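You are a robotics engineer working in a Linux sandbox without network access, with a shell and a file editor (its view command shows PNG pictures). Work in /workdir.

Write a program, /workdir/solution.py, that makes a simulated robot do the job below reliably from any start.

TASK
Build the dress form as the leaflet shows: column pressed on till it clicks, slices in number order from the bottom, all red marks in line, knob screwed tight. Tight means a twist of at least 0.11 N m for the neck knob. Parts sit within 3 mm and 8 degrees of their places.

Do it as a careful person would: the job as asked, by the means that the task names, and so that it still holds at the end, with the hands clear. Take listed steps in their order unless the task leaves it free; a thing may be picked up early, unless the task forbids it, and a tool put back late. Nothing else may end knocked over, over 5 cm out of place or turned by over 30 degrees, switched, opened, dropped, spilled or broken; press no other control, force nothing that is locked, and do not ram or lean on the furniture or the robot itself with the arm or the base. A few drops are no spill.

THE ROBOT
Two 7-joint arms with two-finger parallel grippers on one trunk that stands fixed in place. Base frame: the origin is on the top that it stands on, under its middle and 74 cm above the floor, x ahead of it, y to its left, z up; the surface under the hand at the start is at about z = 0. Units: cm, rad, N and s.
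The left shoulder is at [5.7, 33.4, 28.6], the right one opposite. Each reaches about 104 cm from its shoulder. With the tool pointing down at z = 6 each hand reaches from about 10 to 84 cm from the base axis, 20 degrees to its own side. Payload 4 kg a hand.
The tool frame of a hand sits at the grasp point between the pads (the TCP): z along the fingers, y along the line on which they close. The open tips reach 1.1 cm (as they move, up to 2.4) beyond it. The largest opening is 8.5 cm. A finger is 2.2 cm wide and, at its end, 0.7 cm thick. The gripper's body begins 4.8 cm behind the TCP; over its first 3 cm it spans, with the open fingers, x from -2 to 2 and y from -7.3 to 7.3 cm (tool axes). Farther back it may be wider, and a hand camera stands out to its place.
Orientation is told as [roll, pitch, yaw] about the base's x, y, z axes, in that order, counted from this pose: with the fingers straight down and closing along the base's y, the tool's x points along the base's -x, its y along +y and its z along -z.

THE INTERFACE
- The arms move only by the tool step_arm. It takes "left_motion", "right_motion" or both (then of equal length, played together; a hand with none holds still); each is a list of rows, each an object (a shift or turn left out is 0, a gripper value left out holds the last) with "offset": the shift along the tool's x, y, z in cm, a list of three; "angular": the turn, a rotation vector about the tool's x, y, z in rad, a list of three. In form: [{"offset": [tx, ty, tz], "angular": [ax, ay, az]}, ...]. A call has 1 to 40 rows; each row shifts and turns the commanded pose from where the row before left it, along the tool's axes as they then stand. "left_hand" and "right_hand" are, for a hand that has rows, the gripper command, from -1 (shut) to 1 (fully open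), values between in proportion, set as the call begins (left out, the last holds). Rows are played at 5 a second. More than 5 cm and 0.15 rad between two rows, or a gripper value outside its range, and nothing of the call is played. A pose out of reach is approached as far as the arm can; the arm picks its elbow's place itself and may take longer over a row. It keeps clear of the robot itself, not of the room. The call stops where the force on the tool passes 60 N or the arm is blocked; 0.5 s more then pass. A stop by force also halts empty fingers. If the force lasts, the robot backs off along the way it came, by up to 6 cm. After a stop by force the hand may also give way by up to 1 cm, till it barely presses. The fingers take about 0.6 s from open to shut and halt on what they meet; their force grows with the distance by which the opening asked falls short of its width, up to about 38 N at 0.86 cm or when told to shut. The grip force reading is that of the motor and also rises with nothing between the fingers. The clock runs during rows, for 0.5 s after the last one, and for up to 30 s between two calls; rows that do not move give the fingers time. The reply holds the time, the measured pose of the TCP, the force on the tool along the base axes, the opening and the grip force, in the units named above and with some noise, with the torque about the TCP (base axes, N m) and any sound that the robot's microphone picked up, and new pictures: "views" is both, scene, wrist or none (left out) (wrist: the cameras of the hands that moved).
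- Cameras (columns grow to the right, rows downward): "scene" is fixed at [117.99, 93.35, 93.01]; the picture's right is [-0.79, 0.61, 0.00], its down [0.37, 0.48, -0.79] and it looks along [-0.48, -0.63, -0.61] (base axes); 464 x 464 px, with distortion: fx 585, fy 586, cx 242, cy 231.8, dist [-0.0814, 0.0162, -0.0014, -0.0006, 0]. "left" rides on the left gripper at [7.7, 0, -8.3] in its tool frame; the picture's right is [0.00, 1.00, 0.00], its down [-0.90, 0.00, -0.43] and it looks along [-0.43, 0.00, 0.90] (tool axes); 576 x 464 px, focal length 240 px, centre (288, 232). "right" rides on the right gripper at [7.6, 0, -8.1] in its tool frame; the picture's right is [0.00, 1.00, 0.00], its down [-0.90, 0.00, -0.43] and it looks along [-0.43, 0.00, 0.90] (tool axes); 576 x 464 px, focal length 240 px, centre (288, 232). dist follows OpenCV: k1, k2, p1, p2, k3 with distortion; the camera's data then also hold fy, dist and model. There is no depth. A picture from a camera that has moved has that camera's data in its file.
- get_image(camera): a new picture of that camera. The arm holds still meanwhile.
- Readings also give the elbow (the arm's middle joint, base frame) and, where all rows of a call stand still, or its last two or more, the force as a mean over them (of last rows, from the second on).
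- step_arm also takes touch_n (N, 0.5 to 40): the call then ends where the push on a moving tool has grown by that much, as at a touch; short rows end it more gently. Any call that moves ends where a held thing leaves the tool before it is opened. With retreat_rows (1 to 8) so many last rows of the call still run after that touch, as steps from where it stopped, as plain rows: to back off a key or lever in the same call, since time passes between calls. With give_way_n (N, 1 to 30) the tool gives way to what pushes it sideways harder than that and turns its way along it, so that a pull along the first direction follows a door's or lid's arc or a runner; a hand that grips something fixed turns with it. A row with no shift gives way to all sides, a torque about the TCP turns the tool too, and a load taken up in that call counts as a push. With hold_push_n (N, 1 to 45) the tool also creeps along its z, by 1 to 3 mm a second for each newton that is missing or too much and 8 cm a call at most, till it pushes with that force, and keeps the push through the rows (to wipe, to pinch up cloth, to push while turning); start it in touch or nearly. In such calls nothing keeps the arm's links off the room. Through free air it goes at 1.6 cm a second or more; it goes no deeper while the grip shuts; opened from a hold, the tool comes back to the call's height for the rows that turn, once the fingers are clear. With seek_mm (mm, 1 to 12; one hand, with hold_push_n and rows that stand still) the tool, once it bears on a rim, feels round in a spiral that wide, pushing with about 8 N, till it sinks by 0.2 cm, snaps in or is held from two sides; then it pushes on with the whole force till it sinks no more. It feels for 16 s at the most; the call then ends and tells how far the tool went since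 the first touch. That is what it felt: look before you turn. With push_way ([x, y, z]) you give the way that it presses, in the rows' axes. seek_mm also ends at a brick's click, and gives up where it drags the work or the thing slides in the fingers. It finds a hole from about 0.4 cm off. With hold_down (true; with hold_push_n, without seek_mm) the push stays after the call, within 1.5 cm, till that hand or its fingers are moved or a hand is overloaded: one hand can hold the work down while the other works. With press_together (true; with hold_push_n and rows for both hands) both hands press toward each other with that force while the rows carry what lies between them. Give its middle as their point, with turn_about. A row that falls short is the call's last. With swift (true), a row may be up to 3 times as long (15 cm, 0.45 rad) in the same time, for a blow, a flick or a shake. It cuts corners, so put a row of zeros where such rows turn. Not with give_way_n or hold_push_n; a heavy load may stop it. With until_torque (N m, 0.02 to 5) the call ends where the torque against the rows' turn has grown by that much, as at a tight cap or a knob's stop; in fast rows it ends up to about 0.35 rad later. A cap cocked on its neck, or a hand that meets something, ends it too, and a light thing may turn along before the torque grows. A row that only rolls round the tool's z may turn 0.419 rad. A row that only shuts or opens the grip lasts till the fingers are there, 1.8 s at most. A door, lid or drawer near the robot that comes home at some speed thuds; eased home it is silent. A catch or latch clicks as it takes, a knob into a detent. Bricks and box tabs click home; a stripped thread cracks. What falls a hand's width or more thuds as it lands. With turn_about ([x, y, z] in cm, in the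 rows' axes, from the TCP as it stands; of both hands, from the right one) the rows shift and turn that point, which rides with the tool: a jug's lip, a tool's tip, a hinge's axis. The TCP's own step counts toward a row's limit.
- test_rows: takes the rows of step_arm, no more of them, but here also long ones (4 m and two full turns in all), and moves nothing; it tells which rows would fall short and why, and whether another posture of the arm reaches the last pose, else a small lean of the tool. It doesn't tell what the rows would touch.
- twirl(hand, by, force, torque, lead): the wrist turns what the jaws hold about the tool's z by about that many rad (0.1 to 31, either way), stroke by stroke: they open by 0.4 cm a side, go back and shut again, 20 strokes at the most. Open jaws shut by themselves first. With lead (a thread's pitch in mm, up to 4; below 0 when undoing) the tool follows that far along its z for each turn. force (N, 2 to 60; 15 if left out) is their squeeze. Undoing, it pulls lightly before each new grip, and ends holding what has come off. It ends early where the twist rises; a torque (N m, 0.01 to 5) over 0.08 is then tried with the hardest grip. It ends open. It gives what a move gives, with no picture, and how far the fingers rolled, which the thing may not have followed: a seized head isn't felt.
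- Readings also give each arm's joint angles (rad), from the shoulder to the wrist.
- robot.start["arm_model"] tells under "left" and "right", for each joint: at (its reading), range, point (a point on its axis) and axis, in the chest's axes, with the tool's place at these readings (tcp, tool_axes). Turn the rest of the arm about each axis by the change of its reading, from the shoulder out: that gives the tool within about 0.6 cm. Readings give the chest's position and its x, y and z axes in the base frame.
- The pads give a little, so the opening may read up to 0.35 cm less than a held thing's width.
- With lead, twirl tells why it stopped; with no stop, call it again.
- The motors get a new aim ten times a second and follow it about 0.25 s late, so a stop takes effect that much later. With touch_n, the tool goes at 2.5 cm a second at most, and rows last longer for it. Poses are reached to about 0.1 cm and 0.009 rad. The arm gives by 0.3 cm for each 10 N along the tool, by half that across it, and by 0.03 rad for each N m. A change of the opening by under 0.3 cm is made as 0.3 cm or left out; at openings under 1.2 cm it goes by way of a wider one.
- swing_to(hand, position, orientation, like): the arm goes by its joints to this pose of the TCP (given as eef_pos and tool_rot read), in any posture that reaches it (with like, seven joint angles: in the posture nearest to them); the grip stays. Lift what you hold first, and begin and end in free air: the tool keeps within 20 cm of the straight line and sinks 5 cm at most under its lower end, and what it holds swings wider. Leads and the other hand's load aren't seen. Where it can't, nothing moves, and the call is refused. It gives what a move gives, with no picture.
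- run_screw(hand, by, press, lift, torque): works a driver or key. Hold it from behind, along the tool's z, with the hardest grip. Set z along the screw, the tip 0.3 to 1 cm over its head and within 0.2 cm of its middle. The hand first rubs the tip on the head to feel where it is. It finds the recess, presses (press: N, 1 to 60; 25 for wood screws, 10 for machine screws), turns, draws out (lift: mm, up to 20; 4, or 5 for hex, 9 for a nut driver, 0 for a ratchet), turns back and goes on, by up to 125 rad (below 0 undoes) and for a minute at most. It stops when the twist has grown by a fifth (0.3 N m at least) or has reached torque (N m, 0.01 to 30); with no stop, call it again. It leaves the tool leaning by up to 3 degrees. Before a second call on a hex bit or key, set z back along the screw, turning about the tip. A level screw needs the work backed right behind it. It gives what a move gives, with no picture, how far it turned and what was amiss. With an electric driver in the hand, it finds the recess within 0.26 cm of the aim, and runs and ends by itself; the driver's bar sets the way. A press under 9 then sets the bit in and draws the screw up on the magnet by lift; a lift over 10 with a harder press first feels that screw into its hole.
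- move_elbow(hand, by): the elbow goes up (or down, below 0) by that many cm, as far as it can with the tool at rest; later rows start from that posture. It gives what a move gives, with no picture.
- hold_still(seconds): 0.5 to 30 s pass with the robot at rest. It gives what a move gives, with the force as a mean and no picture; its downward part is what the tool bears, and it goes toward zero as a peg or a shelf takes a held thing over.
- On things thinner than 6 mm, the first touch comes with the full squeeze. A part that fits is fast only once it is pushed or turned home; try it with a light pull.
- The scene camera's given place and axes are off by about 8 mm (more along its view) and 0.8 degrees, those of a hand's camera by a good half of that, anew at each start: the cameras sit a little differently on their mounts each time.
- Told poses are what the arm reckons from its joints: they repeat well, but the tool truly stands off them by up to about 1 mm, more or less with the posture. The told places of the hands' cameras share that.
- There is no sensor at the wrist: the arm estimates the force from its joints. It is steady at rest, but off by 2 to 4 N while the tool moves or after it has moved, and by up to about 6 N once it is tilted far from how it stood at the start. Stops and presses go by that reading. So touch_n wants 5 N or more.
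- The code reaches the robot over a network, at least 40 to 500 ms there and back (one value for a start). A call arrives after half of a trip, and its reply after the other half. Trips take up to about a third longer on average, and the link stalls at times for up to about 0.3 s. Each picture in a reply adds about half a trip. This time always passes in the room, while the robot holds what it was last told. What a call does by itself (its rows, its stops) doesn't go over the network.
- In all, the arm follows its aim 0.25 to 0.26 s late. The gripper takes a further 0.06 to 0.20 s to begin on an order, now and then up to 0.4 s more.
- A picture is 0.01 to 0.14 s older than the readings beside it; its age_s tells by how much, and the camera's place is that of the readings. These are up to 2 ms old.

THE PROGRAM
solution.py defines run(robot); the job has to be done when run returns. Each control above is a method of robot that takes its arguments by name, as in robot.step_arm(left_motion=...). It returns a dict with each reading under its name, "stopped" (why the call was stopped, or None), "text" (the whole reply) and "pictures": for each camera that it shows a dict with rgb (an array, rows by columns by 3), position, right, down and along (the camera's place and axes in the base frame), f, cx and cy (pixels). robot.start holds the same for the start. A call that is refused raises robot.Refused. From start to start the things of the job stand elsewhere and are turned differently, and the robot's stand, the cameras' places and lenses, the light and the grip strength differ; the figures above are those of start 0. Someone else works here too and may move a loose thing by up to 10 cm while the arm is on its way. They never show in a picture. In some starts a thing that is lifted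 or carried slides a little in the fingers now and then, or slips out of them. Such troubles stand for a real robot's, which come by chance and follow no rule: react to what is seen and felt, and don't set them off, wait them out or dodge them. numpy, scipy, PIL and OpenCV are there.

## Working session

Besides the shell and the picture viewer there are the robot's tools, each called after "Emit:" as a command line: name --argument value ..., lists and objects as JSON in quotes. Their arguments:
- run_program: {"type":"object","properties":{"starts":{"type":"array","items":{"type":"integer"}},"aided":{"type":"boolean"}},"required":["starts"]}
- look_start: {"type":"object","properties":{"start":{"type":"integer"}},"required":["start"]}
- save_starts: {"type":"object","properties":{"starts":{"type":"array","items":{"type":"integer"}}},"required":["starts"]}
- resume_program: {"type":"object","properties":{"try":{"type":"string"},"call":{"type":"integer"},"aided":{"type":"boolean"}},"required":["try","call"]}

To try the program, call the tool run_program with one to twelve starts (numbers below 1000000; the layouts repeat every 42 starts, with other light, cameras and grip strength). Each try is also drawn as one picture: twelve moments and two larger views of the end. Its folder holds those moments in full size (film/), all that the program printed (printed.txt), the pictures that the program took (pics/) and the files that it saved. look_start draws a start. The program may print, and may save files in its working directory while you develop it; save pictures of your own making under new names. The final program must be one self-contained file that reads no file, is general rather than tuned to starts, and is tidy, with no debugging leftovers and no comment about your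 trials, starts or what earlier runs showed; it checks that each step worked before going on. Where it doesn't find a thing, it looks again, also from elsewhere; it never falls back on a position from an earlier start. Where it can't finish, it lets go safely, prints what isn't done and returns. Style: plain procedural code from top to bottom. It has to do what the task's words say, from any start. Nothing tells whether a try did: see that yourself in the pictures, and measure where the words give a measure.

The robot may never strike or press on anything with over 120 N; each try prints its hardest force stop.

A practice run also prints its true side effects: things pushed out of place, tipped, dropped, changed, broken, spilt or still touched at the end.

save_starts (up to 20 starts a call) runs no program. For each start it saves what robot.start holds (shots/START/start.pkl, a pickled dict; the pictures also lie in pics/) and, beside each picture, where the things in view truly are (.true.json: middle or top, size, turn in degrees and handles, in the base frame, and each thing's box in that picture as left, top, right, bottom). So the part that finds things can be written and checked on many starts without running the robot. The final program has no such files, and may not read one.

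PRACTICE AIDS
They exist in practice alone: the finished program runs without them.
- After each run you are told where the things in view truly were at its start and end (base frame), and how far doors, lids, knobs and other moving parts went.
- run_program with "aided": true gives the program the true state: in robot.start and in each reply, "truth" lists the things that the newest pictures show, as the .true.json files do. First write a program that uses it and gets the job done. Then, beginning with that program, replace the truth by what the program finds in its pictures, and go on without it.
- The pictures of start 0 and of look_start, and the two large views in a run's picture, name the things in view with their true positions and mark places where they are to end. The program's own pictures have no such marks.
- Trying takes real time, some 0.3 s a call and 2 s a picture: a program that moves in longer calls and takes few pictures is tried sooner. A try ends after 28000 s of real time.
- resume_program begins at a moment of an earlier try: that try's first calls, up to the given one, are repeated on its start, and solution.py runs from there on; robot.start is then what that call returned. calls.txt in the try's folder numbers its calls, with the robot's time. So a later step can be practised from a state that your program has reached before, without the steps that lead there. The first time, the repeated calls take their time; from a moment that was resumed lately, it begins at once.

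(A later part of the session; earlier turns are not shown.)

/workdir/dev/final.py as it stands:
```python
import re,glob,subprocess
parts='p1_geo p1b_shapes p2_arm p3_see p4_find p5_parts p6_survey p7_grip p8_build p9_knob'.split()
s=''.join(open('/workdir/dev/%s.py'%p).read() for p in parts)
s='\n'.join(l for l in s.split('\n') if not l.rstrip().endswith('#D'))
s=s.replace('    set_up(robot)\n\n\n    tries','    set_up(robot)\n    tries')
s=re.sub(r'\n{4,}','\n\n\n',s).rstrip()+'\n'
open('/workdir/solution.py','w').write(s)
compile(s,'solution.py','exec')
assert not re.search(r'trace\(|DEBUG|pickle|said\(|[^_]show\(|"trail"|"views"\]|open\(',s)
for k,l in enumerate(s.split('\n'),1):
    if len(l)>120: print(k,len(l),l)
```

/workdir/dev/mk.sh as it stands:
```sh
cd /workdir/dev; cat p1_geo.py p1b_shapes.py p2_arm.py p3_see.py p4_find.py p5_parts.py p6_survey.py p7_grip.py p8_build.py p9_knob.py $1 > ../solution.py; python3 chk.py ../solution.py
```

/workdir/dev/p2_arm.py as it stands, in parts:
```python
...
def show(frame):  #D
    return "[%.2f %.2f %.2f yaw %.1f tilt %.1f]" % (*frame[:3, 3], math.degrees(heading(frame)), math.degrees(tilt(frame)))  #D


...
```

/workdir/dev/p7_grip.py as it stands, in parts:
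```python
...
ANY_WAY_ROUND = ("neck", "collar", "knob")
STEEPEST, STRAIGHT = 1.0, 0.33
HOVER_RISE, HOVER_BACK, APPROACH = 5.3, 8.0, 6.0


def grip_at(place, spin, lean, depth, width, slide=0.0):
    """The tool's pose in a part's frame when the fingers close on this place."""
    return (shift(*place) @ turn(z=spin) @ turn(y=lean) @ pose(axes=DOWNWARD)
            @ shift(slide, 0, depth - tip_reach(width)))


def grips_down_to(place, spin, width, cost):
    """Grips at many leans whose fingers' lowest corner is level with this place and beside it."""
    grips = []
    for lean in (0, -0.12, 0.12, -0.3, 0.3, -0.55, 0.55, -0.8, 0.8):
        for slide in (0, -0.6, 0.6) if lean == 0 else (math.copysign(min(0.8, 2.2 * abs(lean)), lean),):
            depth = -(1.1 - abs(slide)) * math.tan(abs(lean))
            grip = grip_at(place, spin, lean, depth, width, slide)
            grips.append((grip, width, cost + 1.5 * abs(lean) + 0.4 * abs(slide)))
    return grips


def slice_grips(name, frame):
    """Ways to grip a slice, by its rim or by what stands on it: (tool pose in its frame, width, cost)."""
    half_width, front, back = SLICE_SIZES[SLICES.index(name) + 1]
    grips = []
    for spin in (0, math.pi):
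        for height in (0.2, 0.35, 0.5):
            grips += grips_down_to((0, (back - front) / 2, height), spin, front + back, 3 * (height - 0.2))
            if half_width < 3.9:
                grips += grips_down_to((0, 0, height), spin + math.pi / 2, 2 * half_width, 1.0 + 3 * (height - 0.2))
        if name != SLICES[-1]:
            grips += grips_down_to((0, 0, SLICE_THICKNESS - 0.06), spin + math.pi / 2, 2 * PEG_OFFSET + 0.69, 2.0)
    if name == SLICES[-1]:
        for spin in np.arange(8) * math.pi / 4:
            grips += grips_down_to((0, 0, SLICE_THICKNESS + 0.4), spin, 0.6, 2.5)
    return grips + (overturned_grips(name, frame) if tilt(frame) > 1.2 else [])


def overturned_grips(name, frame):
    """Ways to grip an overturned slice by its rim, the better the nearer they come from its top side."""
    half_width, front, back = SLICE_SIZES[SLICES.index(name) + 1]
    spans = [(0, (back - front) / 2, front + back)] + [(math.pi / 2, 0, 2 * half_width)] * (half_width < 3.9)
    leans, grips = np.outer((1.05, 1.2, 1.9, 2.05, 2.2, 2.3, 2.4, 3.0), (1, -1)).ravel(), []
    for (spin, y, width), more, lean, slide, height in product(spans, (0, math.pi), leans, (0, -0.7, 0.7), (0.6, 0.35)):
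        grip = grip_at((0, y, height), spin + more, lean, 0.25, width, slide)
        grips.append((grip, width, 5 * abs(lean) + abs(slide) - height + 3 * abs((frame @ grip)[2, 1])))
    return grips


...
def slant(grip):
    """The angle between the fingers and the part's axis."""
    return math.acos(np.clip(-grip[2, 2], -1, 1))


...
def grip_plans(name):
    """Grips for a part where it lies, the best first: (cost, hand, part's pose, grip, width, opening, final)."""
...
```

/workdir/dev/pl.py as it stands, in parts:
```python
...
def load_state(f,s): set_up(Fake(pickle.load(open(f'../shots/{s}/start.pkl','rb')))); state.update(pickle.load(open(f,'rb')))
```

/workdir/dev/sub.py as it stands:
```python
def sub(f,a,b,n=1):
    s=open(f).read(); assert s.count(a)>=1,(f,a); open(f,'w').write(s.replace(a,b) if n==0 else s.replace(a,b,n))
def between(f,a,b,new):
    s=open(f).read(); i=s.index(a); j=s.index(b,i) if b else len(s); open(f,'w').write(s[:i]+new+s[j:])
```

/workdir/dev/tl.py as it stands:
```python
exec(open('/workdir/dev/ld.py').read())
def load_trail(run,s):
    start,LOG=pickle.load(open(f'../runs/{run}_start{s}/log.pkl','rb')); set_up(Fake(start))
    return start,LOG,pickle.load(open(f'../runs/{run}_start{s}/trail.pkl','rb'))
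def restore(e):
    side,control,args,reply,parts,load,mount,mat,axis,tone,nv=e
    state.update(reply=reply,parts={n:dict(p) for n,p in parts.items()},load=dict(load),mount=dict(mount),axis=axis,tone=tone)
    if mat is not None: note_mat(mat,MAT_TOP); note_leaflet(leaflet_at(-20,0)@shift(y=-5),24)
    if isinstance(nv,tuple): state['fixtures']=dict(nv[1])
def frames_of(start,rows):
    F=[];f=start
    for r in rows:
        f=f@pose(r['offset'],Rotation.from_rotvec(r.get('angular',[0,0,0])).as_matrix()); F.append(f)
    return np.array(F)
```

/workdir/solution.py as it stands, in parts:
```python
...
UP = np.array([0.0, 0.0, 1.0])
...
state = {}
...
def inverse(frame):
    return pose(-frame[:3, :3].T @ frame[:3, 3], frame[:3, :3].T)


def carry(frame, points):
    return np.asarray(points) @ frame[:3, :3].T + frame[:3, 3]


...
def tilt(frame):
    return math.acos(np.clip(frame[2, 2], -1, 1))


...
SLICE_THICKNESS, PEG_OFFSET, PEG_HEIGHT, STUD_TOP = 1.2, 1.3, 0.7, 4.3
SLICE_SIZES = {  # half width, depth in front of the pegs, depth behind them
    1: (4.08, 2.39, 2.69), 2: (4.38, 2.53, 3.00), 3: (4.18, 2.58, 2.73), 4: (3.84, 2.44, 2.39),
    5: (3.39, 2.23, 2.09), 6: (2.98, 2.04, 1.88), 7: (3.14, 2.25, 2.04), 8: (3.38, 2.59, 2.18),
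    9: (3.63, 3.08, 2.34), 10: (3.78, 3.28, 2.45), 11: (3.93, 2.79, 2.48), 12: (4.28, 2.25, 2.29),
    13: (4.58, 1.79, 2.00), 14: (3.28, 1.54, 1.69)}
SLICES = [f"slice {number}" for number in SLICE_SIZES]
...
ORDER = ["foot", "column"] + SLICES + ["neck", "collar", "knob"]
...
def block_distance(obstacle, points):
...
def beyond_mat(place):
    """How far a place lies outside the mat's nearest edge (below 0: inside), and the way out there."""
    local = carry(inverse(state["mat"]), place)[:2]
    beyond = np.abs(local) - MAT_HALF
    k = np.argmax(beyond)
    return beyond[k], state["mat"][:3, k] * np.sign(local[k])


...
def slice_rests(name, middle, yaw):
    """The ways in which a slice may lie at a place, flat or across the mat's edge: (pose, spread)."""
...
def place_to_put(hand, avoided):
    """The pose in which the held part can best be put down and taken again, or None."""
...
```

```bash
cd /workdir/dev; cat p5_parts.py p6_survey.py
```

```text
# ---------------------------------------------------------------- finding the parts

def tones(rgb):
    """Colours as log ratios: red to green, green to blue, and the log of green."""
    red, green, blue = np.moveaxis(np.log(rgb + 4), -1, 0)
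    return np.stack([red - green, green - blue, green], axis=-1)


def tones_at(view, points):
    """The tones at these points of the room, counted from the mat's; none for points that aren't shown."""
    pixels = project(view, points)
    return tones(sample(view["rgb"], pixels)[is_free(view, pixels)]) - state["tone"][view["hand"]]


def note_mat_tones(views):
    state["tone"] = {hand: np.zeros(3) for hand in HANDS}
    grid = plan_grid(state["mat"], MAT_HALF[0] - 1, MAT_HALF[1] - 1, 1.0, MAT_TOP).reshape(-1, 3)
    for hand in {view["hand"] for view in views}:
        seen = np.vstack([tones_at(view, grid) for view in views if view["hand"] == hand])
        state["tone"][hand] = np.median(seen[seen[:, 0] <= np.percentile(seen[:, 0], 75)], axis=0)


def on_plane(view, pixels, height):
    """Where the rays through these pixels of a hand's camera meet a level plane."""
    picture, eye = view["picture"], camera(view)
    rays = np.c_[(pixels + 0.5 - (picture["cx"], picture["cy"])) / picture["f"], np.ones(len(pixels))] @ eye[:3, :3].T
    return eye[:3, 3] + rays * ((height - eye[2, 3]) / np.minimum(rays[:, 2], -0.05))[:, None]


def beyond_mat(place):
    """How far a place lies outside the mat's nearest edge (below 0: inside), and the way out there."""
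    local = carry(inverse(state["mat"]), place)[:2]
    beyond = np.abs(local) - MAT_HALF
    k = np.argmax(beyond)
    return beyond[k], state["mat"][:3, k] * np.sign(local[k])


def patches(view):
    """Compact patches that stand out in the view: their middle, length, width, heading and tone."""
    if "patches" in view:
        return view["patches"]
    image = cv2.GaussianBlur(tones(view["rgb"]) - state["tone"][view["hand"]], (0, 0), 0.8).astype(np.float32)
    layers = ((image[..., 0], np.arange(0.15, 0.66, 0.04)),
              (image[..., 0] + image[..., 1], np.arange(0.2, 1.3, 0.05)),
              (image[..., 0] + image[..., 2], np.arange(-0.5, 1.4, 0.07)),
              (-tone_miss("foot", image), np.arange(-0.3, -0.14, 0.03)))
    view["patches"] = []
    for layer, levels in layers:
        for threshold in levels:
            for outline in cv2.findContours(np.uint8(layer > threshold), cv2.RETR_LIST, cv2.CHAIN_APPROX_NONE)[0]:
                if 18 < len(outline) < 800 and cv2.contourArea(outline) > len(outline) ** 2 / 24:
                    view["patches"] += describe_patch(view, outline[:, 0].astype(float))
    return view["patches"]


def describe_patch(view, outline):
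    rim = on_plane(view, outline, 2.0)
    sums = cv2.moments(rim[:, :2].astype(np.float32))
    if not 2 < sums["m00"] < 110:
        return []
    middle = np.array([sums["m10"] / sums["m00"], sums["m01"] / sums["m00"], 2.0])
    spreads, axes = np.linalg.eigh(np.array([[sums["mu20"], sums["mu11"]], [sums["mu11"], sums["mu02"]]]) / sums["m00"])
    width, length = 4 * np.sqrt(np.abs(spreads))
    inner = tones_at(view, middle + 0.65 * (rim[::2] - middle))
    if (sums["m00"] < 0.66 * width * length or len(inner) < 0.4 * len(rim) or beyond_mat(middle)[0] > 25
            or steepness(view, middle) < 0.55):
        return []
    return [{"middle": middle, "length": length, "width": width, "heading": math.atan2(axes[1, 1], axes[0, 1]),
             "tone": np.median(inner, axis=0)}]


def steepness(view, place):
    return unit(camera(view)[:3, 3] - place)[2]


def tone_miss(kind, tone):
    return np.linalg.norm((tone - LOOKS[kind][0]) * (1, 1, 0.2), axis=-1)


def clues(kind, views):
    """Places where patches suit this kind of part, the best supported first."""
    shortest, longest, thinnest, widest = LOOKS[kind][1]
    found = [patch for view in views for patch in patches(view)
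             if shortest < patch["length"] < longest and thinnest < patch["width"] < widest
             and tone_miss(kind, patch["tone"]) < (0.4 if kind == "collar" else 0.15)
             and block_distance(state["fixtures"]["leaflet"], patch["middle"]) > 0]
    result = []
    while found:
        middles = np.array([patch["middle"] for patch in found])
        gaps = np.linalg.norm(middles[:, None] - middles, axis=2)
        area = np.array([patch["length"] * patch["width"] for patch in found])
        near = gaps[np.argmax((gaps < 0.6) @ area ** 2)]
        group = [patch for patch, gap in zip(found, near) if gap < 0.6]
        result.append({"middle": middles[near < 0.6].mean(axis=0),
                       "heading": np.angle(np.mean([np.exp(2j * patch["heading"]) for patch in group])) / 2,
                       "size": np.median([(patch["width"], patch["length"]) for patch in group], axis=0)})
        found = [patch for patch, gap in zip(found, near) if gap > 1.0]
    return result


def best_views(place, views, least=0.0):
    """The views that show this place best."""
    ring = place + np.c_[oval(2, 2, 2, count=8), np.zeros(8)]
    worth = [is_free(view, project(view, ring)).mean() ** 3 * steepness(view, place) ** 2
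             / np.linalg.norm(camera(view)[:3, 3] - place) for view in views]
    return [views[k] for k in np.argsort(worth)[::-1][:3] if worth[k] > max(least, 0.25 * max(worth))]


def label_match(name, frame, views):
    """How well the top of a slice shows its number, up to 1."""
    points, ink = LABELS[name]
    matches, weights = [0.0], [1e-6]
    for view in views:
        pixels, sharpness = project(view, carry(frame, points)), pixels_per_cm(view, frame)
        if is_free(view, pixels).mean() > 0.9:
            blur = 0.95 / (sharpness * (points[0, 1, 0] - points[0, 0, 0]))
            seen = sample(view["rgb"], pixels)[..., 0]
            matches.append(np.corrcoef(-seen.ravel(), cv2.GaussianBlur(ink, (0, 0), blur).ravel())[0, 1])
            weights.append(sharpness ** 2)
    return np.average(np.nan_to_num(matches), weights=weights)


def red_match(name, frame, views):
    """How clearly the red mark shows where it should, up to 1."""
    contrasts = [0.0]
    for view in views:
        on, left, right = (tones_at(view, carry(frame, RED_MARKS[name] + (x, 0, 0))) for x in (0, -0.55, 0.55))
        if min(len(on), len(left), len(right)) > 0:
            contrasts.append((on.mean(axis=0) - (left.mean(axis=0) + right.mean(axis=0)) / 2) @ (1, -0.5, 0))
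    return float(np.clip(np.mean(contrasts[1:] or contrasts) / 0.2, 0, 1))


def match(name, frame, views):
    """How well a part at this pose explains the views by its edges, number and red mark, up to 1."""
    score = agreement(name, frame, views)
    if name in LABELS:
        above = [view for view in views if unit(carry(inverse(frame), camera(view)[:3, 3]))[2] > 0.3]
        if not above:
            return 0.75 * score
        return 0.45 * score + 0.45 * label_match(name, frame, above) + 0.1 * red_match(name, frame, above)
    if name in RED_MARKS and tilt(frame) < 0.6:
        return 0.8 * score + 0.2 * red_match(name, frame, views)
    return score


def likeness(name, frame, views):
    """The match, less a penalty where the tone isn't the part's; a small one for what gleams or lies in shade."""
    skin = SHAPES[name]["skin"]
    inner = carry(frame, skin.mean(axis=0) + 0.65 * (skin - skin.mean(axis=0)))
    seen = np.vstack([tones_at(view, inner) for view in views])
    if len(seen) < 10:
        return 0.0
    fickle = name == "collar" or name in SLICES and tilt(frame) > 1.2
    miss = tone_miss(KIND[name], np.median(seen, axis=0)) * (0.35 if fickle else 1)
    return match(name, frame, views) - float(np.clip(3 * (miss - 0.08), 0, 0.5))


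def refit(name, frame, views, near, far, axes=np.eye(3), enough=0.85):
    """The fit close to this pose or, if that isn't good enough, a clearly better one farther off; and its match."""
    best = fit(name, frame, views, near, axes)
    score = match(name, best, views)
    if score < enough:
        rival = fit(name, fit(name, frame, views, far, axes), views, np.divide(far, 3), axes)
        if match(name, rival, views) > score + 0.08:
            trace("   far fit", name, score, match(name, rival, views), apart(best, rival))  #D
            return rival, match(name, rival, views)
    return best, score


FLAT, SLOPING = (0.35, 0.35, 0.03, 0.006, 0.006, 0.12), (0.35, 0.35, 0.12, 0.05, 0.05, 0.12)
LYING, LEANING = (0.35, 0.35, 0.1, 0.05, 0.05, 0.2), (0.35, 0.35, 0.3, 0.15, 0.15, 0.2)


def slice_rests(name, middle, yaw):
    """The ways in which a slice may lie at a place, flat or across the mat's edge: (pose, spread)."""
    _, front, back = SLICE_SIZES[SLICES.index(name) + 1]
    beyond, outward = beyond_mat(middle)
    from_middle = turn(z=yaw) @ shift(0, (front - back) / 2, -0.6)
    reach = np.max(carry(from_middle, SHAPES[name]["edges"][:, :3]) @ outward)
    poses = [(shift(*middle[:2], floor + 0.6) @ from_middle, FLAT)
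             for floor, possible in ((MAT_TOP, beyond < 0.8), (0.0, beyond > reach - 0.8)) if possible]
    if -0.8 < beyond < reach + 0.8:
        angles = np.arange(0.05, 0.9, 0.01)
        misses = reach * np.sin(angles) + (max(beyond, 0.1) - 0.6 * np.sin(angles)) * np.tan(angles) - MAT_TOP
        slope = angles[np.argmin(np.abs(misses))]
        height = reach * math.sin(slope) + 0.6 * math.cos(slope)
        poses.append((shift(*middle[:2], height) @ turn(*np.cross(UP, outward) * slope) @ from_middle, SLOPING))
    return poses


def lowered(name, middle, axes):
    """The pose of a part with these axes that has sunk at this place onto the mat or the table."""
    frame = shift(*middle[:2]) @ axes @ shift(z=-SHAPES[name]["height"] / 2)
    points = carry(frame, SHAPES[name]["edges"][:, :3])
    on_mat = (np.abs(carry(inverse(state["mat"]), points)[:, :2]) < np.subtract(MAT_HALF, 0.2)).all(axis=1)
    return shift(z=np.max(MAT_TOP * on_mat - points[:, 2])) @ frame


def overturned_rests(name, middle, yaw):
    """The ways in which a slice may lie on its rim or on what stands on it: (pose, spread)."""
    _, front, back = SLICE_SIZES[SLICES.index(name) + 1]
    prop = STUD_TOP - SLICE_THICKNESS if name == SLICES[-1] else PEG_HEIGHT
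    rolls = [math.atan2(prop, 0.3 - front), -math.atan2(prop, 0.3 - back), math.pi / 2, -math.pi / 2, math.pi]
    return [(lowered(name, middle, turn(z=yaw + by) @ turn(x=roll)), LEANING) for roll in rolls for by in (0, math.pi)]


def resting_poses(name, middle, yaw):
    """The ways in which a part may lie at a place, the likeliest first: (pose, spread)."""
    if name in SLICES:
        upright = slice_rests(name, middle, yaw) + slice_rests(name, middle, yaw + math.pi)
        return upright + (overturned_rests(name, middle, yaw) if name == missing()[0] else [])
    beyond, height = beyond_mat(middle)[0], SHAPES[name]["height"]
    floors = [MAT_TOP] * int(beyond < 1.0) + [0.0] * int(beyond > 0.5)
    poses = [(level((*middle[:2], floor), yaw), FLAT) for floor in floors]
    if name == "collar":
        poses.insert(0, (level((*middle[:2], POST_TOP), 0), (0.35, 0.35, 0.05, 0.01, 0.01, 0.01)))
        poses += [(lowered(name, middle, turn(z=k * math.pi / 4) @ turn(y=0.7)), LEANING) for k in range(8)]
    if name == "knob":
        poses += [(level((*middle[:2], floor + height), 0) @ turn(y=math.pi), (0.35, 0.35, 0.05, 0.05, 0.05, 0.01))
                  for floor in floors]
    if name in ("column", "neck", "knob"):
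        radius, slope = {"column": (1.72, 0.1), "neck": (1.2, 0.0), "knob": (1.25, 0.0)}[name]
        yaws = yaw + np.array([0, 4, 2, 6, 1, 5, 3, 7]) * math.pi / 4
        on_side = turn(y=math.pi / 2 - slope) @ shift(z=-0.52 * height)
        poses += [(level((*middle[:2], floor + radius), one) @ on_side, LYING)
                  for floor in floors for one in yaws[::2 if name == "neck" else 1]]
        if abs(beyond) < 2.5:
            poses += [(lowered(name, middle, turn(z=one) @ turn(y=lean)), LEANING)
                      for one in yaws for lean in (1.15, 1.85, 0.6)]
    return poses


def spun(name, frame, views):
    """The fit of the foot or the column after finding how it is turned about its own axis."""
    turned = [frame @ turn(z=by) for by in np.arange(0, 2 * math.pi, 0.09)]
    frame = max(turned, key=lambda one: likeness(name, one, views))
    return fit(name, frame, views, (0.05, 0.05, 0.03, 0.01, 0.01, 0.06), frame[:3, :3])


def explain(names, clue, views):
    """Which of these like parts suits a clue best: (score, name, pose)."""
    def size_miss(name):
        return np.abs(np.sort(np.ptp(SHAPES[name]["skin"], axis=0)[:2]) + 0.3 - clue["size"]).sum()

    best, views = (0.0, None, None), best_views(clue["middle"], views)
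    for name in sorted(names, key=size_miss) if views else ():
        for start, spread in resting_poses(name, clue["middle"], clue["heading"]):
            if spread == LEANING and best[0] > 0.7:
                break
            frame = fit(name, start, views, spread)
            best = max(best, (likeness(name, frame, views) - 0.05 * (spread == LEANING), name, frame),
                       key=lambda one: one[0])
        if best[0] > 0.76:
            break
    score, name, frame = best
    if name in ("foot", "column"):
        frame = spun(name, frame, views)
        score = likeness(name, frame, views)
    return score, name, frame


def taken(place):
    """Whether a known part is at this place."""
    return any(block_distance(block(part["pose"], *size), np.r_[place[:2], part["pose"][2, 3] + 0.6]) < 0.2
               for name, part in state["parts"].items() if part["score"] > 0
               for size in SHAPES[name]["blocks"])


def search(kind, views):
    """Notes the parts of this kind that the views show at places where no part is known."""
    names = [name for name in ORDER if KIND[name] == kind and not state["parts"][name]["built"]]
    for clue in clues(kind, views)[:8 + 4 * len(names)]:
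        if all(state["parts"][name]["score"] > 0.62 for name in names):
            break
        if not taken(clue["middle"]):
            score, name, frame = explain(names, clue, views)
            if DEBUG: print("   ", kind, clue["middle"][:2].round(1), name, round(float(score), 2))  #D
            if score > 0.35 and score > state["parts"][name]["score"]:
                state["parts"][name].update(pose=frame, score=score)
DEBUG=0  #D


# ---------------------------------------------------------------- the survey and close looks

KINDS = ("foot", "orange", "pale", "column", "collar", "knob", "neck")
ON_TABLE = np.array([0.5, 0.5, 1e-3, 1e-4, 1e-4, 0.05])


def locate_mat():
    """Finds the mat roughly with the fixed camera, again with the hands out of the way. Tells whether it did."""
    views = [make_view(state["robot"].start["pictures"]["scene"])]
    for _ in range(2):
        mat, contrast = find_mat(views, shift(50), 40, np.arange(-1.57, 1.57, 0.05), 1.0)
        note_mat(find_mat(views, mat, 3, np.arange(-0.05, 0.051, 0.01), 0.3)[0], 7)
        note_leaflet(leaflet_at(-18, 0), LEAFLET_HALF[0] + 11)
        trace("mat", show(state["mat"]), contrast)  #D
        for hand in HANDS:
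            park(hand)
        views.append(photograph("scene"))
    return contrast > 0.08


def overview(height=33):
    """Views of the whole mat and its surroundings, each half from the hand on that side."""
    mat, views = state["mat"], []
    for hand, side in zip(HANDS, (1, -1)):
        for along, across in ((38, 5), (24, -5), (8, 8)):
            views.append(look_at(carry(mat, (across, side * along, 2)), height, [hand], heading(mat), math.pi))
        first = yaw_and_lean(tool(hand))[0]
        for by in (0, 2.1, 4.2):
            views.append(look_at(carry(mat, (2, 0, 2)), height - 10, [hand], first + by))
    return [view for view in views if view]


def laid_flat(frame):
    """The nearest pose that lies flat on the mat or on the table."""
    return level((*frame[:2, 3], MAT_TOP * (frame[2, 3] > 0.6)), heading(frame))


def calibrate(views, names, reaches):
    """Fits the cameras' mounts together with the mat and those of these parts that lie flat."""
    parts = state["parts"]
    names = [name for name in names if parts[name]["score"] > 0.5 and tilt(parts[name]["pose"]) < 0.03]
    flat = [laid_flat(parts[name]["pose"]) for name in names]
    items = [(name, frame, np.diag(ON_TABLE)) for name, frame in zip(["mat"] + names, [state["mat"]] + flat)]
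    mat, *frames = adjust(items, views, reaches, mounts=True)
    note_mat(mat, MAT_TOP)
    for name, frame in zip(names, frames):
        parts[name]["pose"] = frame
    for view in views:
        view.pop("patches", None)


def survey():
    """Finds the mat and the parts, and learns how the hands' cameras sit. Tells whether it got its views."""
    if not locate_mat():
        return False
    for height in (33, 39):
        views = overview(height)
        if {view["hand"] for view in views} == set(HANDS):
            note_mat(find_mat(views, state["mat"], 4, np.arange(-0.05, 0.051, 0.01), 0.3)[0], MAT_TOP)
            note_mat_tones(views)
            calibrate(views, [], (1.0, 1.0, 0.6, 0.3, 0.2, 0.1))
            find_leaflet(views)
            search("foot", views)
            calibrate(views, ["foot"], (0.5, 0.3, 0.2, 0.1, 0.05))
            for kind in KINDS:
                search(kind, views)
            calibrate(views, ["foot"] + SLICES, (0.2, 0.1, 0.05, 0.05))
            trace("survey", len(views), [(n, round(float(p["score"]), 2)) for n, p in state["parts"].items() if p["score"] < 0.7], [np.round(apart(np.eye(4), m), 3) for m in state["mount"].values()])  #D
            state["axis"] = state["mat"]
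            if state["parts"]["foot"]["pose"] is not None:
                note_foot()
            return True
    return False


def note_foot():
    foot = state["parts"]["foot"]
    foot.update(pose=laid_flat(foot["pose"]), built=True)
    state["axis"] = foot["pose"]


def middle_of(name):
    return carry(state["parts"][name]["pose"], (0, 0, SHAPES[name]["height"] / 2))


def loose_parts():
    return [name for name, part in state["parts"].items() if part["pose"] is not None and not part["built"]]


def confirm(name, views):
    """Updates a loose part, or the one that is there instead, from close views. Tells whether it is there."""
    part, middle = state["parts"][name], middle_of(name)
    on_stack = np.linalg.norm((middle - state["axis"][:3, 3])[:2]) < 3 and name != "foot"
    if views and (on_stack or name in SLICES and part["score"] > 0.5):
        frame = fit(name, part["pose"], views, LEANING if on_stack else FLAT if tilt(part["pose"]) < 0.03 else SLOPING)
        score = likeness(name, frame, views)
        if score > (0.45 if on_stack else 0.72):
            part.update(pose=frame, score=score)
            return True
    rivals = [one for one in ORDER if KIND[one] == KIND[name] and not state["parts"][one]["built"]]
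    clue = min([one for one in clues(KIND[name], views) if np.linalg.norm(one["middle"][:2] - middle[:2]) < 2.0]
               or [{"middle": middle, "heading": heading(part["pose"]), "size": np.zeros(2)}],
               key=lambda one: np.linalg.norm(one["middle"][:2] - middle[:2]))
    score, found, frame = explain(rivals, clue, views)
    trace("confirm", name, found, score, show(frame) if found else "")  #D
    part["score"] = 0.0
    if score > 0.45:
        state["parts"][found].update(pose=frame, score=score)
    return part["score"] > 0


def close_views(name):
    """One close view of a slice that lies flat, else two from different sides."""
    middle, frame = middle_of(name), state["parts"][name]["pose"]
    views = [look_at(middle, 17, HANDS, heading(frame) if name in SLICES else None, math.pi)]
    if views[0] and not (name in SLICES and tilt(frame) < 0.03 and state["parts"][name]["score"] > 0):
        hand = views[0]["hand"]
        views.append(look_at(middle, 16, [hand], yaw_and_lean(tool(hand))[0], leans=(0.55, 0.7)))
    return [view for view in views if view]


def hide_stack(view):
    """Takes the pixels that the stack covers out of a view."""
    for name in ORDER[1:]:
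        if state["parts"][name]["built"]:
            pixels = project(view, carry(state["parts"][name]["pose"], SHAPES[name]["skin"] * (1.1, 1.1, 1)))
            cv2.fillConvexPoly(view["free"], cv2.convexHull(np.clip(pixels, -3000, 3000).astype(np.int32)), 0)
    return view


def look_again(targets, distance):
    """Looks at these places, checks the loose parts that show there and seeks those that are missing."""
    views = [hide_stack(view) for view in (look_at(target, distance) for target in targets) if view]
    for name in loose_parts() if views else ():
        part, shown = state["parts"][name], best_views(middle_of(name), views, 0.016)
        if shown and part["score"] > 0:
            frame, _ = refit(name, part["pose"], shown, (0.1, 0.1, 0.02, 0.005, 0.005, 0.03), SLOPING)
            score = likeness(name, frame, shown)
            part.update({"pose": frame, "score": score} if score > 0.45 else {"score": 0.0})
    for kind in KINDS if views else ():
        search(kind, views)
    trace("looked again", len(views), [(n, round(float(p["score"]), 2)) for n, p in state["parts"].items() if p["score"] < 0.62 and not p["built"]])  #D


def round_about(name):
    """Three places on the table about a part's last place."""
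    return np.c_[middle_of(name)[:2] + oval(5, 5, 5, count=3), np.full(3, 2.0)]


def sweep(across, along):
    """Places in rows across the mat, from its left end to its right."""
    return [carry(state["mat"], (x, y, 2)) for k, y in enumerate(along) for x in across[::(-1) ** k]]


def find(name):
    """Looks at a part closely; if it isn't there, round that place, then over the mat, then beyond it."""
    part = state["parts"][name]
    searches = [(sweep((-6, 8), (36, 13, -13, -36)), 32), (sweep((-12, 3, 20), (52, 32, 11, -11, -32, -52)), 26)]
    if part["pose"] is not None:
        if confirm(name, close_views(name)):
            return True
        searches.insert(0, (round_about(name), 26))
    for targets, distance in searches:
        look_again(targets, distance)
        if part["score"] > 0 and confirm(name, close_views(name)):
            return True
    return False
```

```bash
cd /workdir/dev; mkdir -p old8; cp p*.py old8/; cat > ed13.py <<'EOF'
from sub import *
between('p7_grip.py','def grips_down_to(','def overturned_grips(','''def grips_down_to(place, spin, width, cost, leans=(0, 0.12, 0.3, 0.55, 0.8)):
    """Grips at these leans to either side whose fingers' lowest corner is level with this place and beside it."""
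    grips = []
    for lean in sorted({side * lean for lean in leans for side in (-1, 1)}):
        for slide in (0, -0.6, 0.6) if lean == 0 else (math.copysign(min(0.8, 2.2 * abs(lean)), lean),):
            depth = -(1.1 - abs(slide)) * math.tan(abs(lean))
            grip = grip_at(place, spin, lean, depth, width, slide)
            grips.append((grip, width, cost + 1.5 * abs(lean) + 0.4 * abs(slide)))
    return grips


def spans_of(name):
    """Where the fingers can span a slice: (turn, offset of the middle, width)."""
    half_width, front, back = SLICE_SIZES[SLICES.index(name) + 1]
    return [(0, (back - front) / 2, front + back)] + [(math.pi / 2, 0, 2 * half_width)] * (half_width < 3.9)


def slice_grips(name, frame):
    """Ways to grip a slice, by its rim or by what stands on it: (tool pose in its frame, width, cost)."""
    grips = []
    for (spin, y, width), more in product(spans_of(name), (0, math.pi)):
        for height in (0.2, 0.35, 0.5):
            grips += grips_down_to((0, y, height), spin + more, width, bool(spin) + 3 * (height - 0.2))
        for height in (0.35, 0.55, 0.75):
            grips += grips_down_to((0, y, height), spin + more, width, LAST_RESORT + 8 * height, AWKWARD_LEANS)
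    if name == SLICES[-1]:
        for spin in np.arange(8) * math.pi / 4:
            grips += grips_down_to((0, 0, SLICE_THICKNESS + 0.4), spin, 0.6, 2.5)
    else:
        for spin in (math.pi / 2, 3 * math.pi / 2):
            grips += grips_down_to((0, 0, SLICE_THICKNESS - 0.06), spin, 2 * PEG_OFFSET + 0.69, 2.0)
    return grips + (overturned_grips(name, frame) if tilt(frame) > 1.2 else [])


''')
between('p7_grip.py','''    half_width, front, back = SLICE_SIZES[SLICES.index(name) + 1]
    spans = [(0,''','        grip = grip_at((0, y, height), spin + more, lean, 0.25','''    leans, grips = np.outer((1.05, 1.2, 1.9, 2.05, 2.2, 2.3, 2.4, 3.0), (1, -1)).ravel(), []
    choices = product(spans_of(name), (0, math.pi), leans, (0, -0.7, 0.7), (0.6, 0.35))
    for (spin, y, width), more, lean, slide, height in choices:
''')
sub('p7_grip.py','STEEPEST, STRAIGHT = 1.0, 0.33\n','STEEPEST, STRAIGHT = 1.0, 0.33\nLAST_RESORT, AWKWARD_LEANS = 9.0, (0.42, 0.68, 0.8, 0.95, 1.1)\n')
EOF
python3 ed13.py; sed -n 1,70p p7_grip.py; sh mk.sh
cat > t79.py <<'EOF'
exec(open('/workdir/dev/pl.py').read())
import time
load_state('st31.pkl',31); n='slice 7'
t=time.time(); P=grip_plans(n); print(time.time()-t, show(state['parts'][n]['pose']), show(state['mat']))
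for p in P[:6]: print(round(p[0],2),p[1],'slant %.2f world %.2f'%(slant(p[3]),slant(p[2]@p[3])),p[4],p[5],p[6])
EOF
OMP_NUM_THREADS=1 python3 t79.py; cp final_v1.py ../solution.py
```

```text
# ---------------------------------------------------------------- choosing a grip

ROUND_GRIPS = {  # height of the gripped place, width there, how far the fingertips may pass it
    "column": (4.2, 3.76, (0.9, 0.45)), "neck": (1.1, 2.4, (0.65, 0.3)),
    "collar": (0.2, 2.66, (0.55, 0.27)), "knob": (1.15, 2.48, (0.7, 0.3))}
ANY_WAY_ROUND = ("neck", "collar", "knob")
STEEPEST, STRAIGHT = 1.0, 0.33
LAST_RESORT, AWKWARD_LEANS = 9.0, (0.42, 0.68, 0.8, 0.95, 1.1)
HOVER_RISE, HOVER_BACK, APPROACH = 5.3, 8.0, 6.0


def grip_at(place, spin, lean, depth, width, slide=0.0):
    """The tool's pose in a part's frame when the fingers close on this place."""
    return (shift(*place) @ turn(z=spin) @ turn(y=lean) @ pose(axes=DOWNWARD)
            @ shift(slide, 0, depth - tip_reach(width)))


def grips_down_to(place, spin, width, cost, leans=(0, 0.12, 0.3, 0.55, 0.8)):
    """Grips at these leans to either side whose fingers' lowest corner is level with this place and beside it."""
    grips = []
    for lean in sorted({side * lean for lean in leans for side in (-1, 1)}):
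        for slide in (0, -0.6, 0.6) if lean == 0 else (math.copysign(min(0.8, 2.2 * abs(lean)), lean),):
            depth = -(1.1 - abs(slide)) * math.tan(abs(lean))
            grip = grip_at(place, spin, lean, depth, width, slide)
            grips.append((grip, width, cost + 1.5 * abs(lean) + 0.4 * abs(slide)))
    return grips


def spans_of(name):
    """Where the fingers can span a slice: (turn, offset of the middle, width)."""
    half_width, front, back = SLICE_SIZES[SLICES.index(name) + 1]
    return [(0, (back - front) / 2, front + back)] + [(math.pi / 2, 0, 2 * half_width)] * (half_width < 3.9)


def slice_grips(name, frame):
    """Ways to grip a slice, by its rim or by what stands on it: (tool pose in its frame, width, cost)."""
    grips = []
    for (spin, y, width), more in product(spans_of(name), (0, math.pi)):
        for height in (0.2, 0.35, 0.5):
            grips += grips_down_to((0, y, height), spin + more, width, bool(spin) + 3 * (height - 0.2))
        for height in (0.35, 0.55, 0.75):
            grips += grips_down_to((0, y, height), spin + more, width, LAST_RESORT + 8 * height, AWKWARD_LEANS)
    if name == SLICES[-1]:
        for spin in np.arange(8) * math.pi / 4:
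            grips += grips_down_to((0, 0, SLICE_THICKNESS + 0.4), spin, 0.6, 2.5)
    else:
        for spin in (math.pi / 2, 3 * math.pi / 2):
            grips += grips_down_to((0, 0, SLICE_THICKNESS - 0.06), spin, 2 * PEG_OFFSET + 0.69, 2.0)
    return grips + (overturned_grips(name, frame) if tilt(frame) > 1.2 else [])


def overturned_grips(name, frame):
    """Ways to grip an overturned slice by its rim, the better the nearer they come from its top side."""
    leans, grips = np.outer((1.05, 1.2, 1.9, 2.05, 2.2, 2.3, 2.4, 3.0), (1, -1)).ravel(), []
    choices = product(spans_of(name), (0, math.pi), leans, (0, -0.7, 0.7), (0.6, 0.35))
    for (spin, y, width), more, lean, slide, height in choices:
        grip = grip_at((0, y, height), spin + more, lean, 0.25, width, slide)
        grips.append((grip, width, 5 * abs(lean) + abs(slide) - height + 3 * abs((frame @ grip)[2, 1])))
    return grips


def round_grips(name, frame):
    """Ways to grip a turned part, across its axis or from end to end: (tool pose in its frame, width, cost)."""
    height, width, depths = ROUND_GRIPS[name]
    standing = math.sin(tilt(frame)) < 0.2
    ahead = frame[:3, :3].T @ (state["mat"][:3, 0] if standing else UP)
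    first, grips = math.atan2(ahead[1], ahead[0]), []
    spins = np.arange(12) * math.pi / 6 if standing else np.add.outer((0, math.pi), (0, -0.3, 0.3)).ravel()
unused: ['label', 'slice_shape'] dups: []
0.09609699249267578 [86.61 17.08 0.91 yaw 143.5 tilt 26.1] [46.62 -1.45 0.00 yaw -45.0 tilt 0.0]
24.58 left slant 0.80 world 0.82 4.29 4.94 False
24.74 left slant 0.80 world 0.82 4.29 4.94 False
24.82 left slant 0.95 world 0.94 4.29 4.94 False
25.63 left slant 0.80 world 0.82 4.29 5.49 False
```

```bash
cd /workdir/dev; sh mk.sh; cat > t80.py <<'EOF'
exec(open('/workdir/dev/pl.py').read())
import time,sys
load_state('st31.pkl',31); n='slice 7'
P=grip_plans(n); p=P[0]; h=p[1]
keep=dict(state['parts'][n])
state['load'][h]=(n,inverse(p[3])); state['parts'][n].update(pose=None)
state['reply']=dict(state['reply']); state['reply'][h+'_grip_width']=p[4]
f=place_to_put(h,[]); print('put',f is not None and show(f))
state['load'][h]=None
# Monte Carlo along the mat's edge
rng=np.random.default_rng(0)
for m in ORDER:
    if not state['parts'][m]['built']: state['parts'][m]['pose']=None
res=[]
for k in range(500):
    n=SLICES[rng.integers(14)]
    while True:
        loc=rng.uniform((-21,-47),(21,47)); pl=carry(state['mat'],(*loc,0))
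        if -3<beyond_mat(pl)[0]<6 and block_distance(state['fixtures']['leaflet'],pl+UP)>5 and np.linalg.norm(pl[:2]-state['axis'][:2,3])>11: break
    R=slice_rests(n,pl,rng.uniform(0,6.28)); f=R[rng.integers(len(R))][0]
    state['parts'][n].update(pose=f,score=.9)
    P=grip_plans(n); res.append((loc,pl,P[0][0] if P else np.inf,n,tilt(f)))
    state['parts'][n].update(pose=None)
c=np.array([r[2] for r in res]); print('none',np.isinf(c).sum(),'last resort',((c>19)&np.isfinite(c)).sum(),len(c))
for r in res:
    if r[2]>19: print(r[0].round(1),r[1].round(1),round(r[2],1),r[3],round(r[4],2))
EOF
OMP_NUM_THREADS=1 python3 t80.py; cp final_v1.py ../solution.py
```

```text
unused: ['label', 'slice_shape'] dups: []
   0.0    places 9 fall 0.0
put [55.11 9.86 1.20 yaw 90.0 tilt 0.0]Traceback (most recent call last):
  File "/workdir/dev/t80.py", line 22, in <module>
    P=grip_plans(n); res.append((loc,pl,P[0][0] if P else np.inf,n,tilt(f)))
  File "/workdir/dev/p7_grip.py", line 164, in grip_plans
    plans += plans_at_width(hand, name, frame, grips, width, costs)
             ~~~~~~~~~~~~~~^^^^^^^^^^^^^^^^^^^^^^^^^^^^^^^^^^^^^^^^
  File "/workdir/dev/p7_grip.py", line 172, in plans_at_width
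    taking = np.array([ease(hand, goals, np.vstack([hand_spheres(width), hand_spheres(opening)]), [name], least)
                       ~~~~^^^^^^^^^^^^^^^^^^^^^^^^^^^^^^^^^^^^^^^^^^^^^^^^^^^^^^^^^^^^^^^^^^^^^^^^^^^^^^^^^^^^^
  File "/workdir/dev/p2_arm.py", line 509, in ease
    gaps = clearance(hand, angles[good], spheres, skip, theirs, goals[good])
  File "/workdir/dev/p2_arm.py", line 181, in clearance
    least = np.minimum(least, (block_distance(berth(), middles[:, radii > 1.8]) - radii[radii > 1.8]).min(axis=1))
                                              ~~~~~^^
  File "/workdir/dev/p2_arm.py", line 166, in berth
    top = state["parts"][last_built()]["pose"][2, 3] + SHAPES[last_built()]["height"]
          ~~~~~~~~~~~~~~~~~~~~~~~~~~~~~~~~~~~~^^^^^^
TypeError: 'NoneType' object is not subscriptable
```

```bash
cd /workdir/dev; sed -i 's/n=SLICES\[rng.integers(14)\]/n=SLICES[rng.integers(6,14)]; [state["parts"][m].update(built=False,pose=None) for m in SLICES[6:]]; build_to(n)/' t80.py; OMP_NUM_THREADS=1 python3 t80.py; cmp final_v1.py ../solution.py
```

```text
   0.0    places 9 fall 0.0
put [55.11 9.86 1.20 yaw 90.0 tilt 0.0]
none 9 last resort 4 500
[ -5.4 -42.7] [ 12.6 -27.8   0. ] 23.7 slice 12 0.26
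[ -6.2 -43.2] [ 11.7 -27.6   0. ] 24.0 slice 8 0.24
[-20.4  40.6] [60.8 41.7 -0. ] inf slice 9 0.0
[-11.  -46.6] [  5.9 -26.6   0. ] inf slice 8 0.0
[ 9.8 41.1] [82.6 20.7 -0. ] 25.8 slice 8 0.59
[-17.4  44.1] [65.5 42.  -0. ] inf slice 10 0.0
[ -5.3 -46.3] [ 10.1 -30.5   0. ] inf slice 7 0.0
[-16.4  46.2] [67.7 42.8 -0. ] inf slice 10 0.0
[-19.6  44.1] [63.9 43.6 -0. ] inf slice 9 0.0
[ -5.2 -43.3] [ 12.4 -28.4   0. ] 28.5 slice 12 0.2
[-20.3  43.8] [63.2 43.9 -0. ] inf slice 12 0.0
[-18.2  43.9] [64.7 42.5 -0. ] inf slice 11 0.2
[ -7.  -46.6] [  8.7 -29.5   0. ] inf slice 13 0.0
```

```bash
cd /workdir/dev; cat > t81.py <<'EOF'
exec(open('/workdir/dev/pl.py').read())
load_state('st31.pkl',31)
for k,v in state['fixtures'].items(): print(k,show(inverse(v[0])),v[1],v[2])
for m in ORDER:
    if not state['parts'][m]['built']: state['parts'][m]['pose']=None
n='slice 7'
for pl in [(60.8,41.7,0),(65.5,42,0),(63.9,43.6,0)]:
  for yaw in (0,0.8,1.6,2.4):
    f=slice_rests(n,np.array(pl),yaw)[0][0]; state['parts'][n].update(pose=f,score=.9)
    P=grip_plans(n); print(pl,yaw,P[0][0] if P else None, block_distance(state['fixtures']['leaflet'],np.array(pl)+UP))
print(show(state['axis']))
EOF
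OMP_NUM_THREADS=1 python3 t81.py; cat p4_find.py | sed -n 1,121p | grep -n -i -A12 'def note_leaflet\|def leaflet_at\|def find_leaflet'
```

```text
left base [6.02 33.00 10.00 yaw 0.0 tilt 0.0] [ 0.  0. 10.] 4.8
right base [6.02 -33.00 10.00 yaw 0.0 tilt 0.0] [ 0.  0. 10.] 4.8
table [0.00 0.00 -10.00 yaw 0.0 tilt 0.0] [300. 300.  10.] 0
mast [-12.00 0.00 42.88 yaw 0.0 tilt 20.1] [ 0.  0. 45.] 3.5
mat [46.62 -1.45 0.60 yaw -45.0 tilt 0.0] [15.  41.   0.6] 0
hem [60.40 52.64 2.00 yaw -45.0 tilt 0.0] [0. 0. 2.] 10
cloth [60.40 52.64 5.50 yaw -45.0 tilt 0.0] [0.  0.  5.5] 7
leaflet [26.36 26.31 10.12 yaw -36.4 tilt 24.1] [10.  22.5 16.1] 0
(60.8, 41.7, 0) 0 11.964770490627988 10.826734635564415
(60.8, 41.7, 0) 0.8 None 10.826734635564415
(60.8, 41.7, 0) 1.6 11.069040976447639 10.826734635564415
(60.8, 41.7, 0) 2.4 None 10.826734635564415
(65.5, 42, 0) 0 None 14.929584166658614
(65.5, 42, 0) 0.8 11.386232148574194 14.929584166658614
(65.5, 42, 0) 1.6 22.805092639444908 14.929584166658614
(65.5, 42, 0) 2.4 None 14.929584166658614
(63.9, 43.6, 0) 0 None 14.420926430442082
(63.9, 43.6, 0) 0.8 None 14.420926430442082
(63.9, 43.6, 0) 1.6 None 14.420926430442082
(63.9, 43.6, 0) 2.4 None 14.420926430442082
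[50.31 -7.34 1.20 yaw -134.4 tilt 0.0]
96:def leaflet_at(x, yaw):
97-    """A pose of the leaflet: its origin in the middle of its lower edge, x out of its face, z up the sheet."""
98-    return state["mat"] @ shift(x) @ turn(z=yaw) @ turn(y=-LEAFLET_LEAN)
99-
100-
101:def note_leaflet(frame, half_width):
102-    """Notes the leaflet and its stand as an obstacle."""
103-    state["fixtures"]["leaflet"] = block(frame @ shift(-9), 10, half_width, -1, 2 * LEAFLET_HALF[1] + 1.5, 0)
104-
105-
106:def find_leaflet(views):
107-    """Notes the leaflet where a sheet's outline best parts white paper from other things, if it does so clearly."""
108-    stands = np.array([leaflet_at(x, yaw) for x in np.arange(-27, -14, 0.7) for yaw in np.arange(-0.24, 0.25, 0.03)])
109-    frames = (stands[:, None] @ np.array([shift(y=y) for y in np.arange(-24, 24, 0.7)])).reshape(-1, 4, 4)
110-    rings = [np.c_[np.zeros(40), rectangle(*np.add(LEAFLET_HALF, more), 10) + (0, LEAFLET_HALF[1])]
111-             for more in (-0.6, 0.6)]
112-    rings = [ring @ frames[:, :3, :3].transpose(0, 2, 1) + frames[:, None, :3, 3] for ring in rings]
113-    score = np.zeros(len(frames))
114-    for view in views:
115-        inner, outer = (project(view, ring) for ring in rings)
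116-        whiteness = (np.log(view["rgb"] + 8) @ (-1, 0.5, 1)).astype(np.float32)
117-        contrast = np.clip(sample(whiteness, inner) - sample(whiteness, outer), -0.15, 0.15)
118-        score += np.sum(contrast * is_free(view, inner) * is_free(view, outer), axis=1)
```

```bash
cd /workdir/dev; python3 final.py; cp ../solution.py final_v2.py; diff final_v1.py final_v2.py; wc -l ../solution.py; ls ../runs | sed 's/.*_start//' | sort -n | uniq | tr '\n' ' '; python3 -m pyflakes ../solution.py 2>&1 | head
```

```text
518a519,528
> def shortest_first(hand, ways, surcharges=0):
>     """Ways in the order of their length; with a part in hand, a stretch beside the mat counts fourfold."""
>     places = np.array(ways)[..., :3, 3]
>     steps = np.linalg.norm(np.diff(places, axis=1), axis=2)
>     if holds(hand):
>         beyond = (np.abs(carry(inverse(state["mat"]), places[:, 1:])[..., :2]) - MAT_HALF).max(axis=2)
>         steps *= np.interp(beyond, (-8, 0), (1, 4))
>     return np.array(ways)[np.argsort(steps.sum(axis=1) + surcharges, kind="stable")]
> 
> 
523,526c533,534
<     short = wrap(end_yaw - yaw)
<     aside = unit(np.cross(UP, there - here))
<     low, ways = max(here[2], there[2]), []
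<     share = np.r_[np.zeros(5), np.linspace(0, 1, 25), np.ones(5)]
---
>     short, aside, low = wrap(end_yaw - yaw), unit(np.cross(UP, there - here)), max(here[2], there[2])
>     share, bulge = np.r_[np.zeros(5), np.linspace(0, 1, 25), np.ones(5)], np.sin(np.linspace(0, math.pi, 25))
527a536,538
>     profiles = [(here[2], there[2], hump) for hump in (0, 7, 12)]
>     profiles += [(max(low, z), max(low, z), 0) for z in (low, low + 5, low + 11, 33, 38)]
>     ways, turning = [], []
530,539c541,549
<         for heights in [(here[2], there[2])] + [(max(low, z),) * 2 for z in (low, low + 5, low + 11, 33, 38)]:
<             for bow in (0, -12, 12, -24, 24):
<                 first, last = np.r_[here[:2], heights[0]], np.r_[there[:2], heights[1]]
<                 over = np.linspace(first, last, 25) + bow * np.outer(np.sin(np.linspace(0, math.pi, 25)), aside)
<                 places = np.vstack([np.linspace(here, first, 6)[:-1], over, np.linspace(last, there, 6)[1:]])
<                 frames = np.tile(np.eye(4), (len(places), 1, 1))
<                 frames[:, :3, :3], frames[:, :3, 3] = axes, places
<                 length = np.linalg.norm(np.diff(places, axis=0), axis=1).sum()
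<                 ways.append((length + 20 * abs(by), frames))
<     return np.array([frames for _, frames in sorted(ways, key=lambda way: way[0])])
---
>         for (first_height, last_height, hump), bow in product(profiles, (0, -6, 6, -12, 12, -24, 24)):
>             first, last = np.r_[here[:2], first_height], np.r_[there[:2], last_height]
>             over = np.linspace(first, last, 25) + np.outer(bulge, bow * aside + hump * UP)
>             frames = np.tile(np.eye(4), (len(share), 1, 1))
>             frames[:, :3, :3] = axes
>             frames[:, :3, 3] = np.vstack([np.linspace(here, first, 6)[:-1], over, np.linspace(last, there, 6)[1:]])
>             ways.append(frames)
>             turning.append(20 * abs(by))
>     return shortest_first(hand, ways, turning)
554,556c564,565
<             frames = np.r_[np.linspace(*ends[:2], 4), chain(hand, track[:-1])[0], np.linspace(*ends[2:], 4)]
<             ways.append((np.linalg.norm(np.diff(frames[:, :3, 3], axis=0), axis=1).sum(), frames))
<     return np.array([frames for _, frames in sorted(ways, key=lambda way: way[0])])
---
>             ways.append(np.r_[np.linspace(*ends[:2], 4), chain(hand, track[:-1])[0], np.linspace(*ends[2:], 4)])
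>     return shortest_first(hand, ways)
1506a1516
> LAST_RESORT, AWKWARD_LEANS = 9.0, (0.42, 0.68, 0.8, 0.95, 1.1)
1516,1517c1526,1527
< def grips_down_to(place, spin, width, cost):
<     """Grips at many leans whose fingers' lowest corner is level with this place and beside it."""
---
> def grips_down_to(place, spin, width, cost, leans=(0, 0.12, 0.3, 0.55, 0.8)):
>     """Grips at these leans to either side whose fingers' lowest corner is level with this place and beside it."""
1519c1529
<     for lean in (0, -0.12, 0.12, -0.3, 0.3, -0.55, 0.55, -0.8, 0.8):
---
>     for lean in sorted({side * lean for lean in leans for side in (-1, 1)}):
1526a1537,1542
> def spans_of(name):
>     """Where the fingers can span a slice: (turn, offset of the middle, width)."""
>     half_width, front, back = SLICE_SIZES[SLICES.index(name) + 1]
>     return [(0, (back - front) / 2, front + back)] + [(math.pi / 2, 0, 2 * half_width)] * (half_width < 3.9)
> 
> 
1529d1544
<     half_width, front, back = SLICE_SIZES[SLICES.index(name) + 1]
1531c1546
<     for spin in (0, math.pi):
---
>     for (spin, y, width), more in product(spans_of(name), (0, math.pi)):
1533,1537c1548,1550
<             grips += grips_down_to((0, (back - front) / 2, height), spin, front + back, 3 * (height - 0.2))
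<             if half_width < 3.9:
<                 grips += grips_down_to((0, 0, height), spin + math.pi / 2, 2 * half_width, 1.0 + 3 * (height - 0.2))
<         if name != SLICES[-1]:
<             grips += grips_down_to((0, 0, SLICE_THICKNESS - 0.06), spin + math.pi / 2, 2 * PEG_OFFSET + 0.69, 2.0)
---
>             grips += grips_down_to((0, y, height), spin + more, width, bool(spin) + 3 * (height - 0.2))
>         for height in (0.35, 0.55, 0.75):
>             grips += grips_down_to((0, y, height), spin + more, width, LAST_RESORT + 8 * height, AWKWARD_LEANS)
1540a1554,1556
>     else:
>         for spin in (math.pi / 2, 3 * math.pi / 2):
>             grips += grips_down_to((0, 0, SLICE_THICKNESS - 0.06), spin, 2 * PEG_OFFSET + 0.69, 2.0)
1546,1547d1561
<     half_width, front, back = SLICE_SIZES[SLICES.index(name) + 1]
<     spans = [(0, (back - front) / 2, front + back)] + [(math.pi / 2, 0, 2 * half_width)] * (half_width < 3.9)
1549c1563,1564
<     for (spin, y, width), more, lean, slide, height in product(spans, (0, math.pi), leans, (0, -0.7, 0.7), (0.6, 0.35)):
---
>     choices = product(spans_of(name), (0, math.pi), leans, (0, -0.7, 0.7), (0.6, 0.35))
>     for (spin, y, width), more, lean, slide, height in choices:
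2177 ../solution.py
0 1 2 3 4 5 6 7 8 9 10 11 12 13 14 15 16 17 18 19 20 21 22 23 24 25 26 27 28 29 30 31 32 33 34 35 36 37 38 39 40 41 42 43 46 47 48 49 51 55 61 62 85 91 104 
python3.13: No module named pyflakes
```

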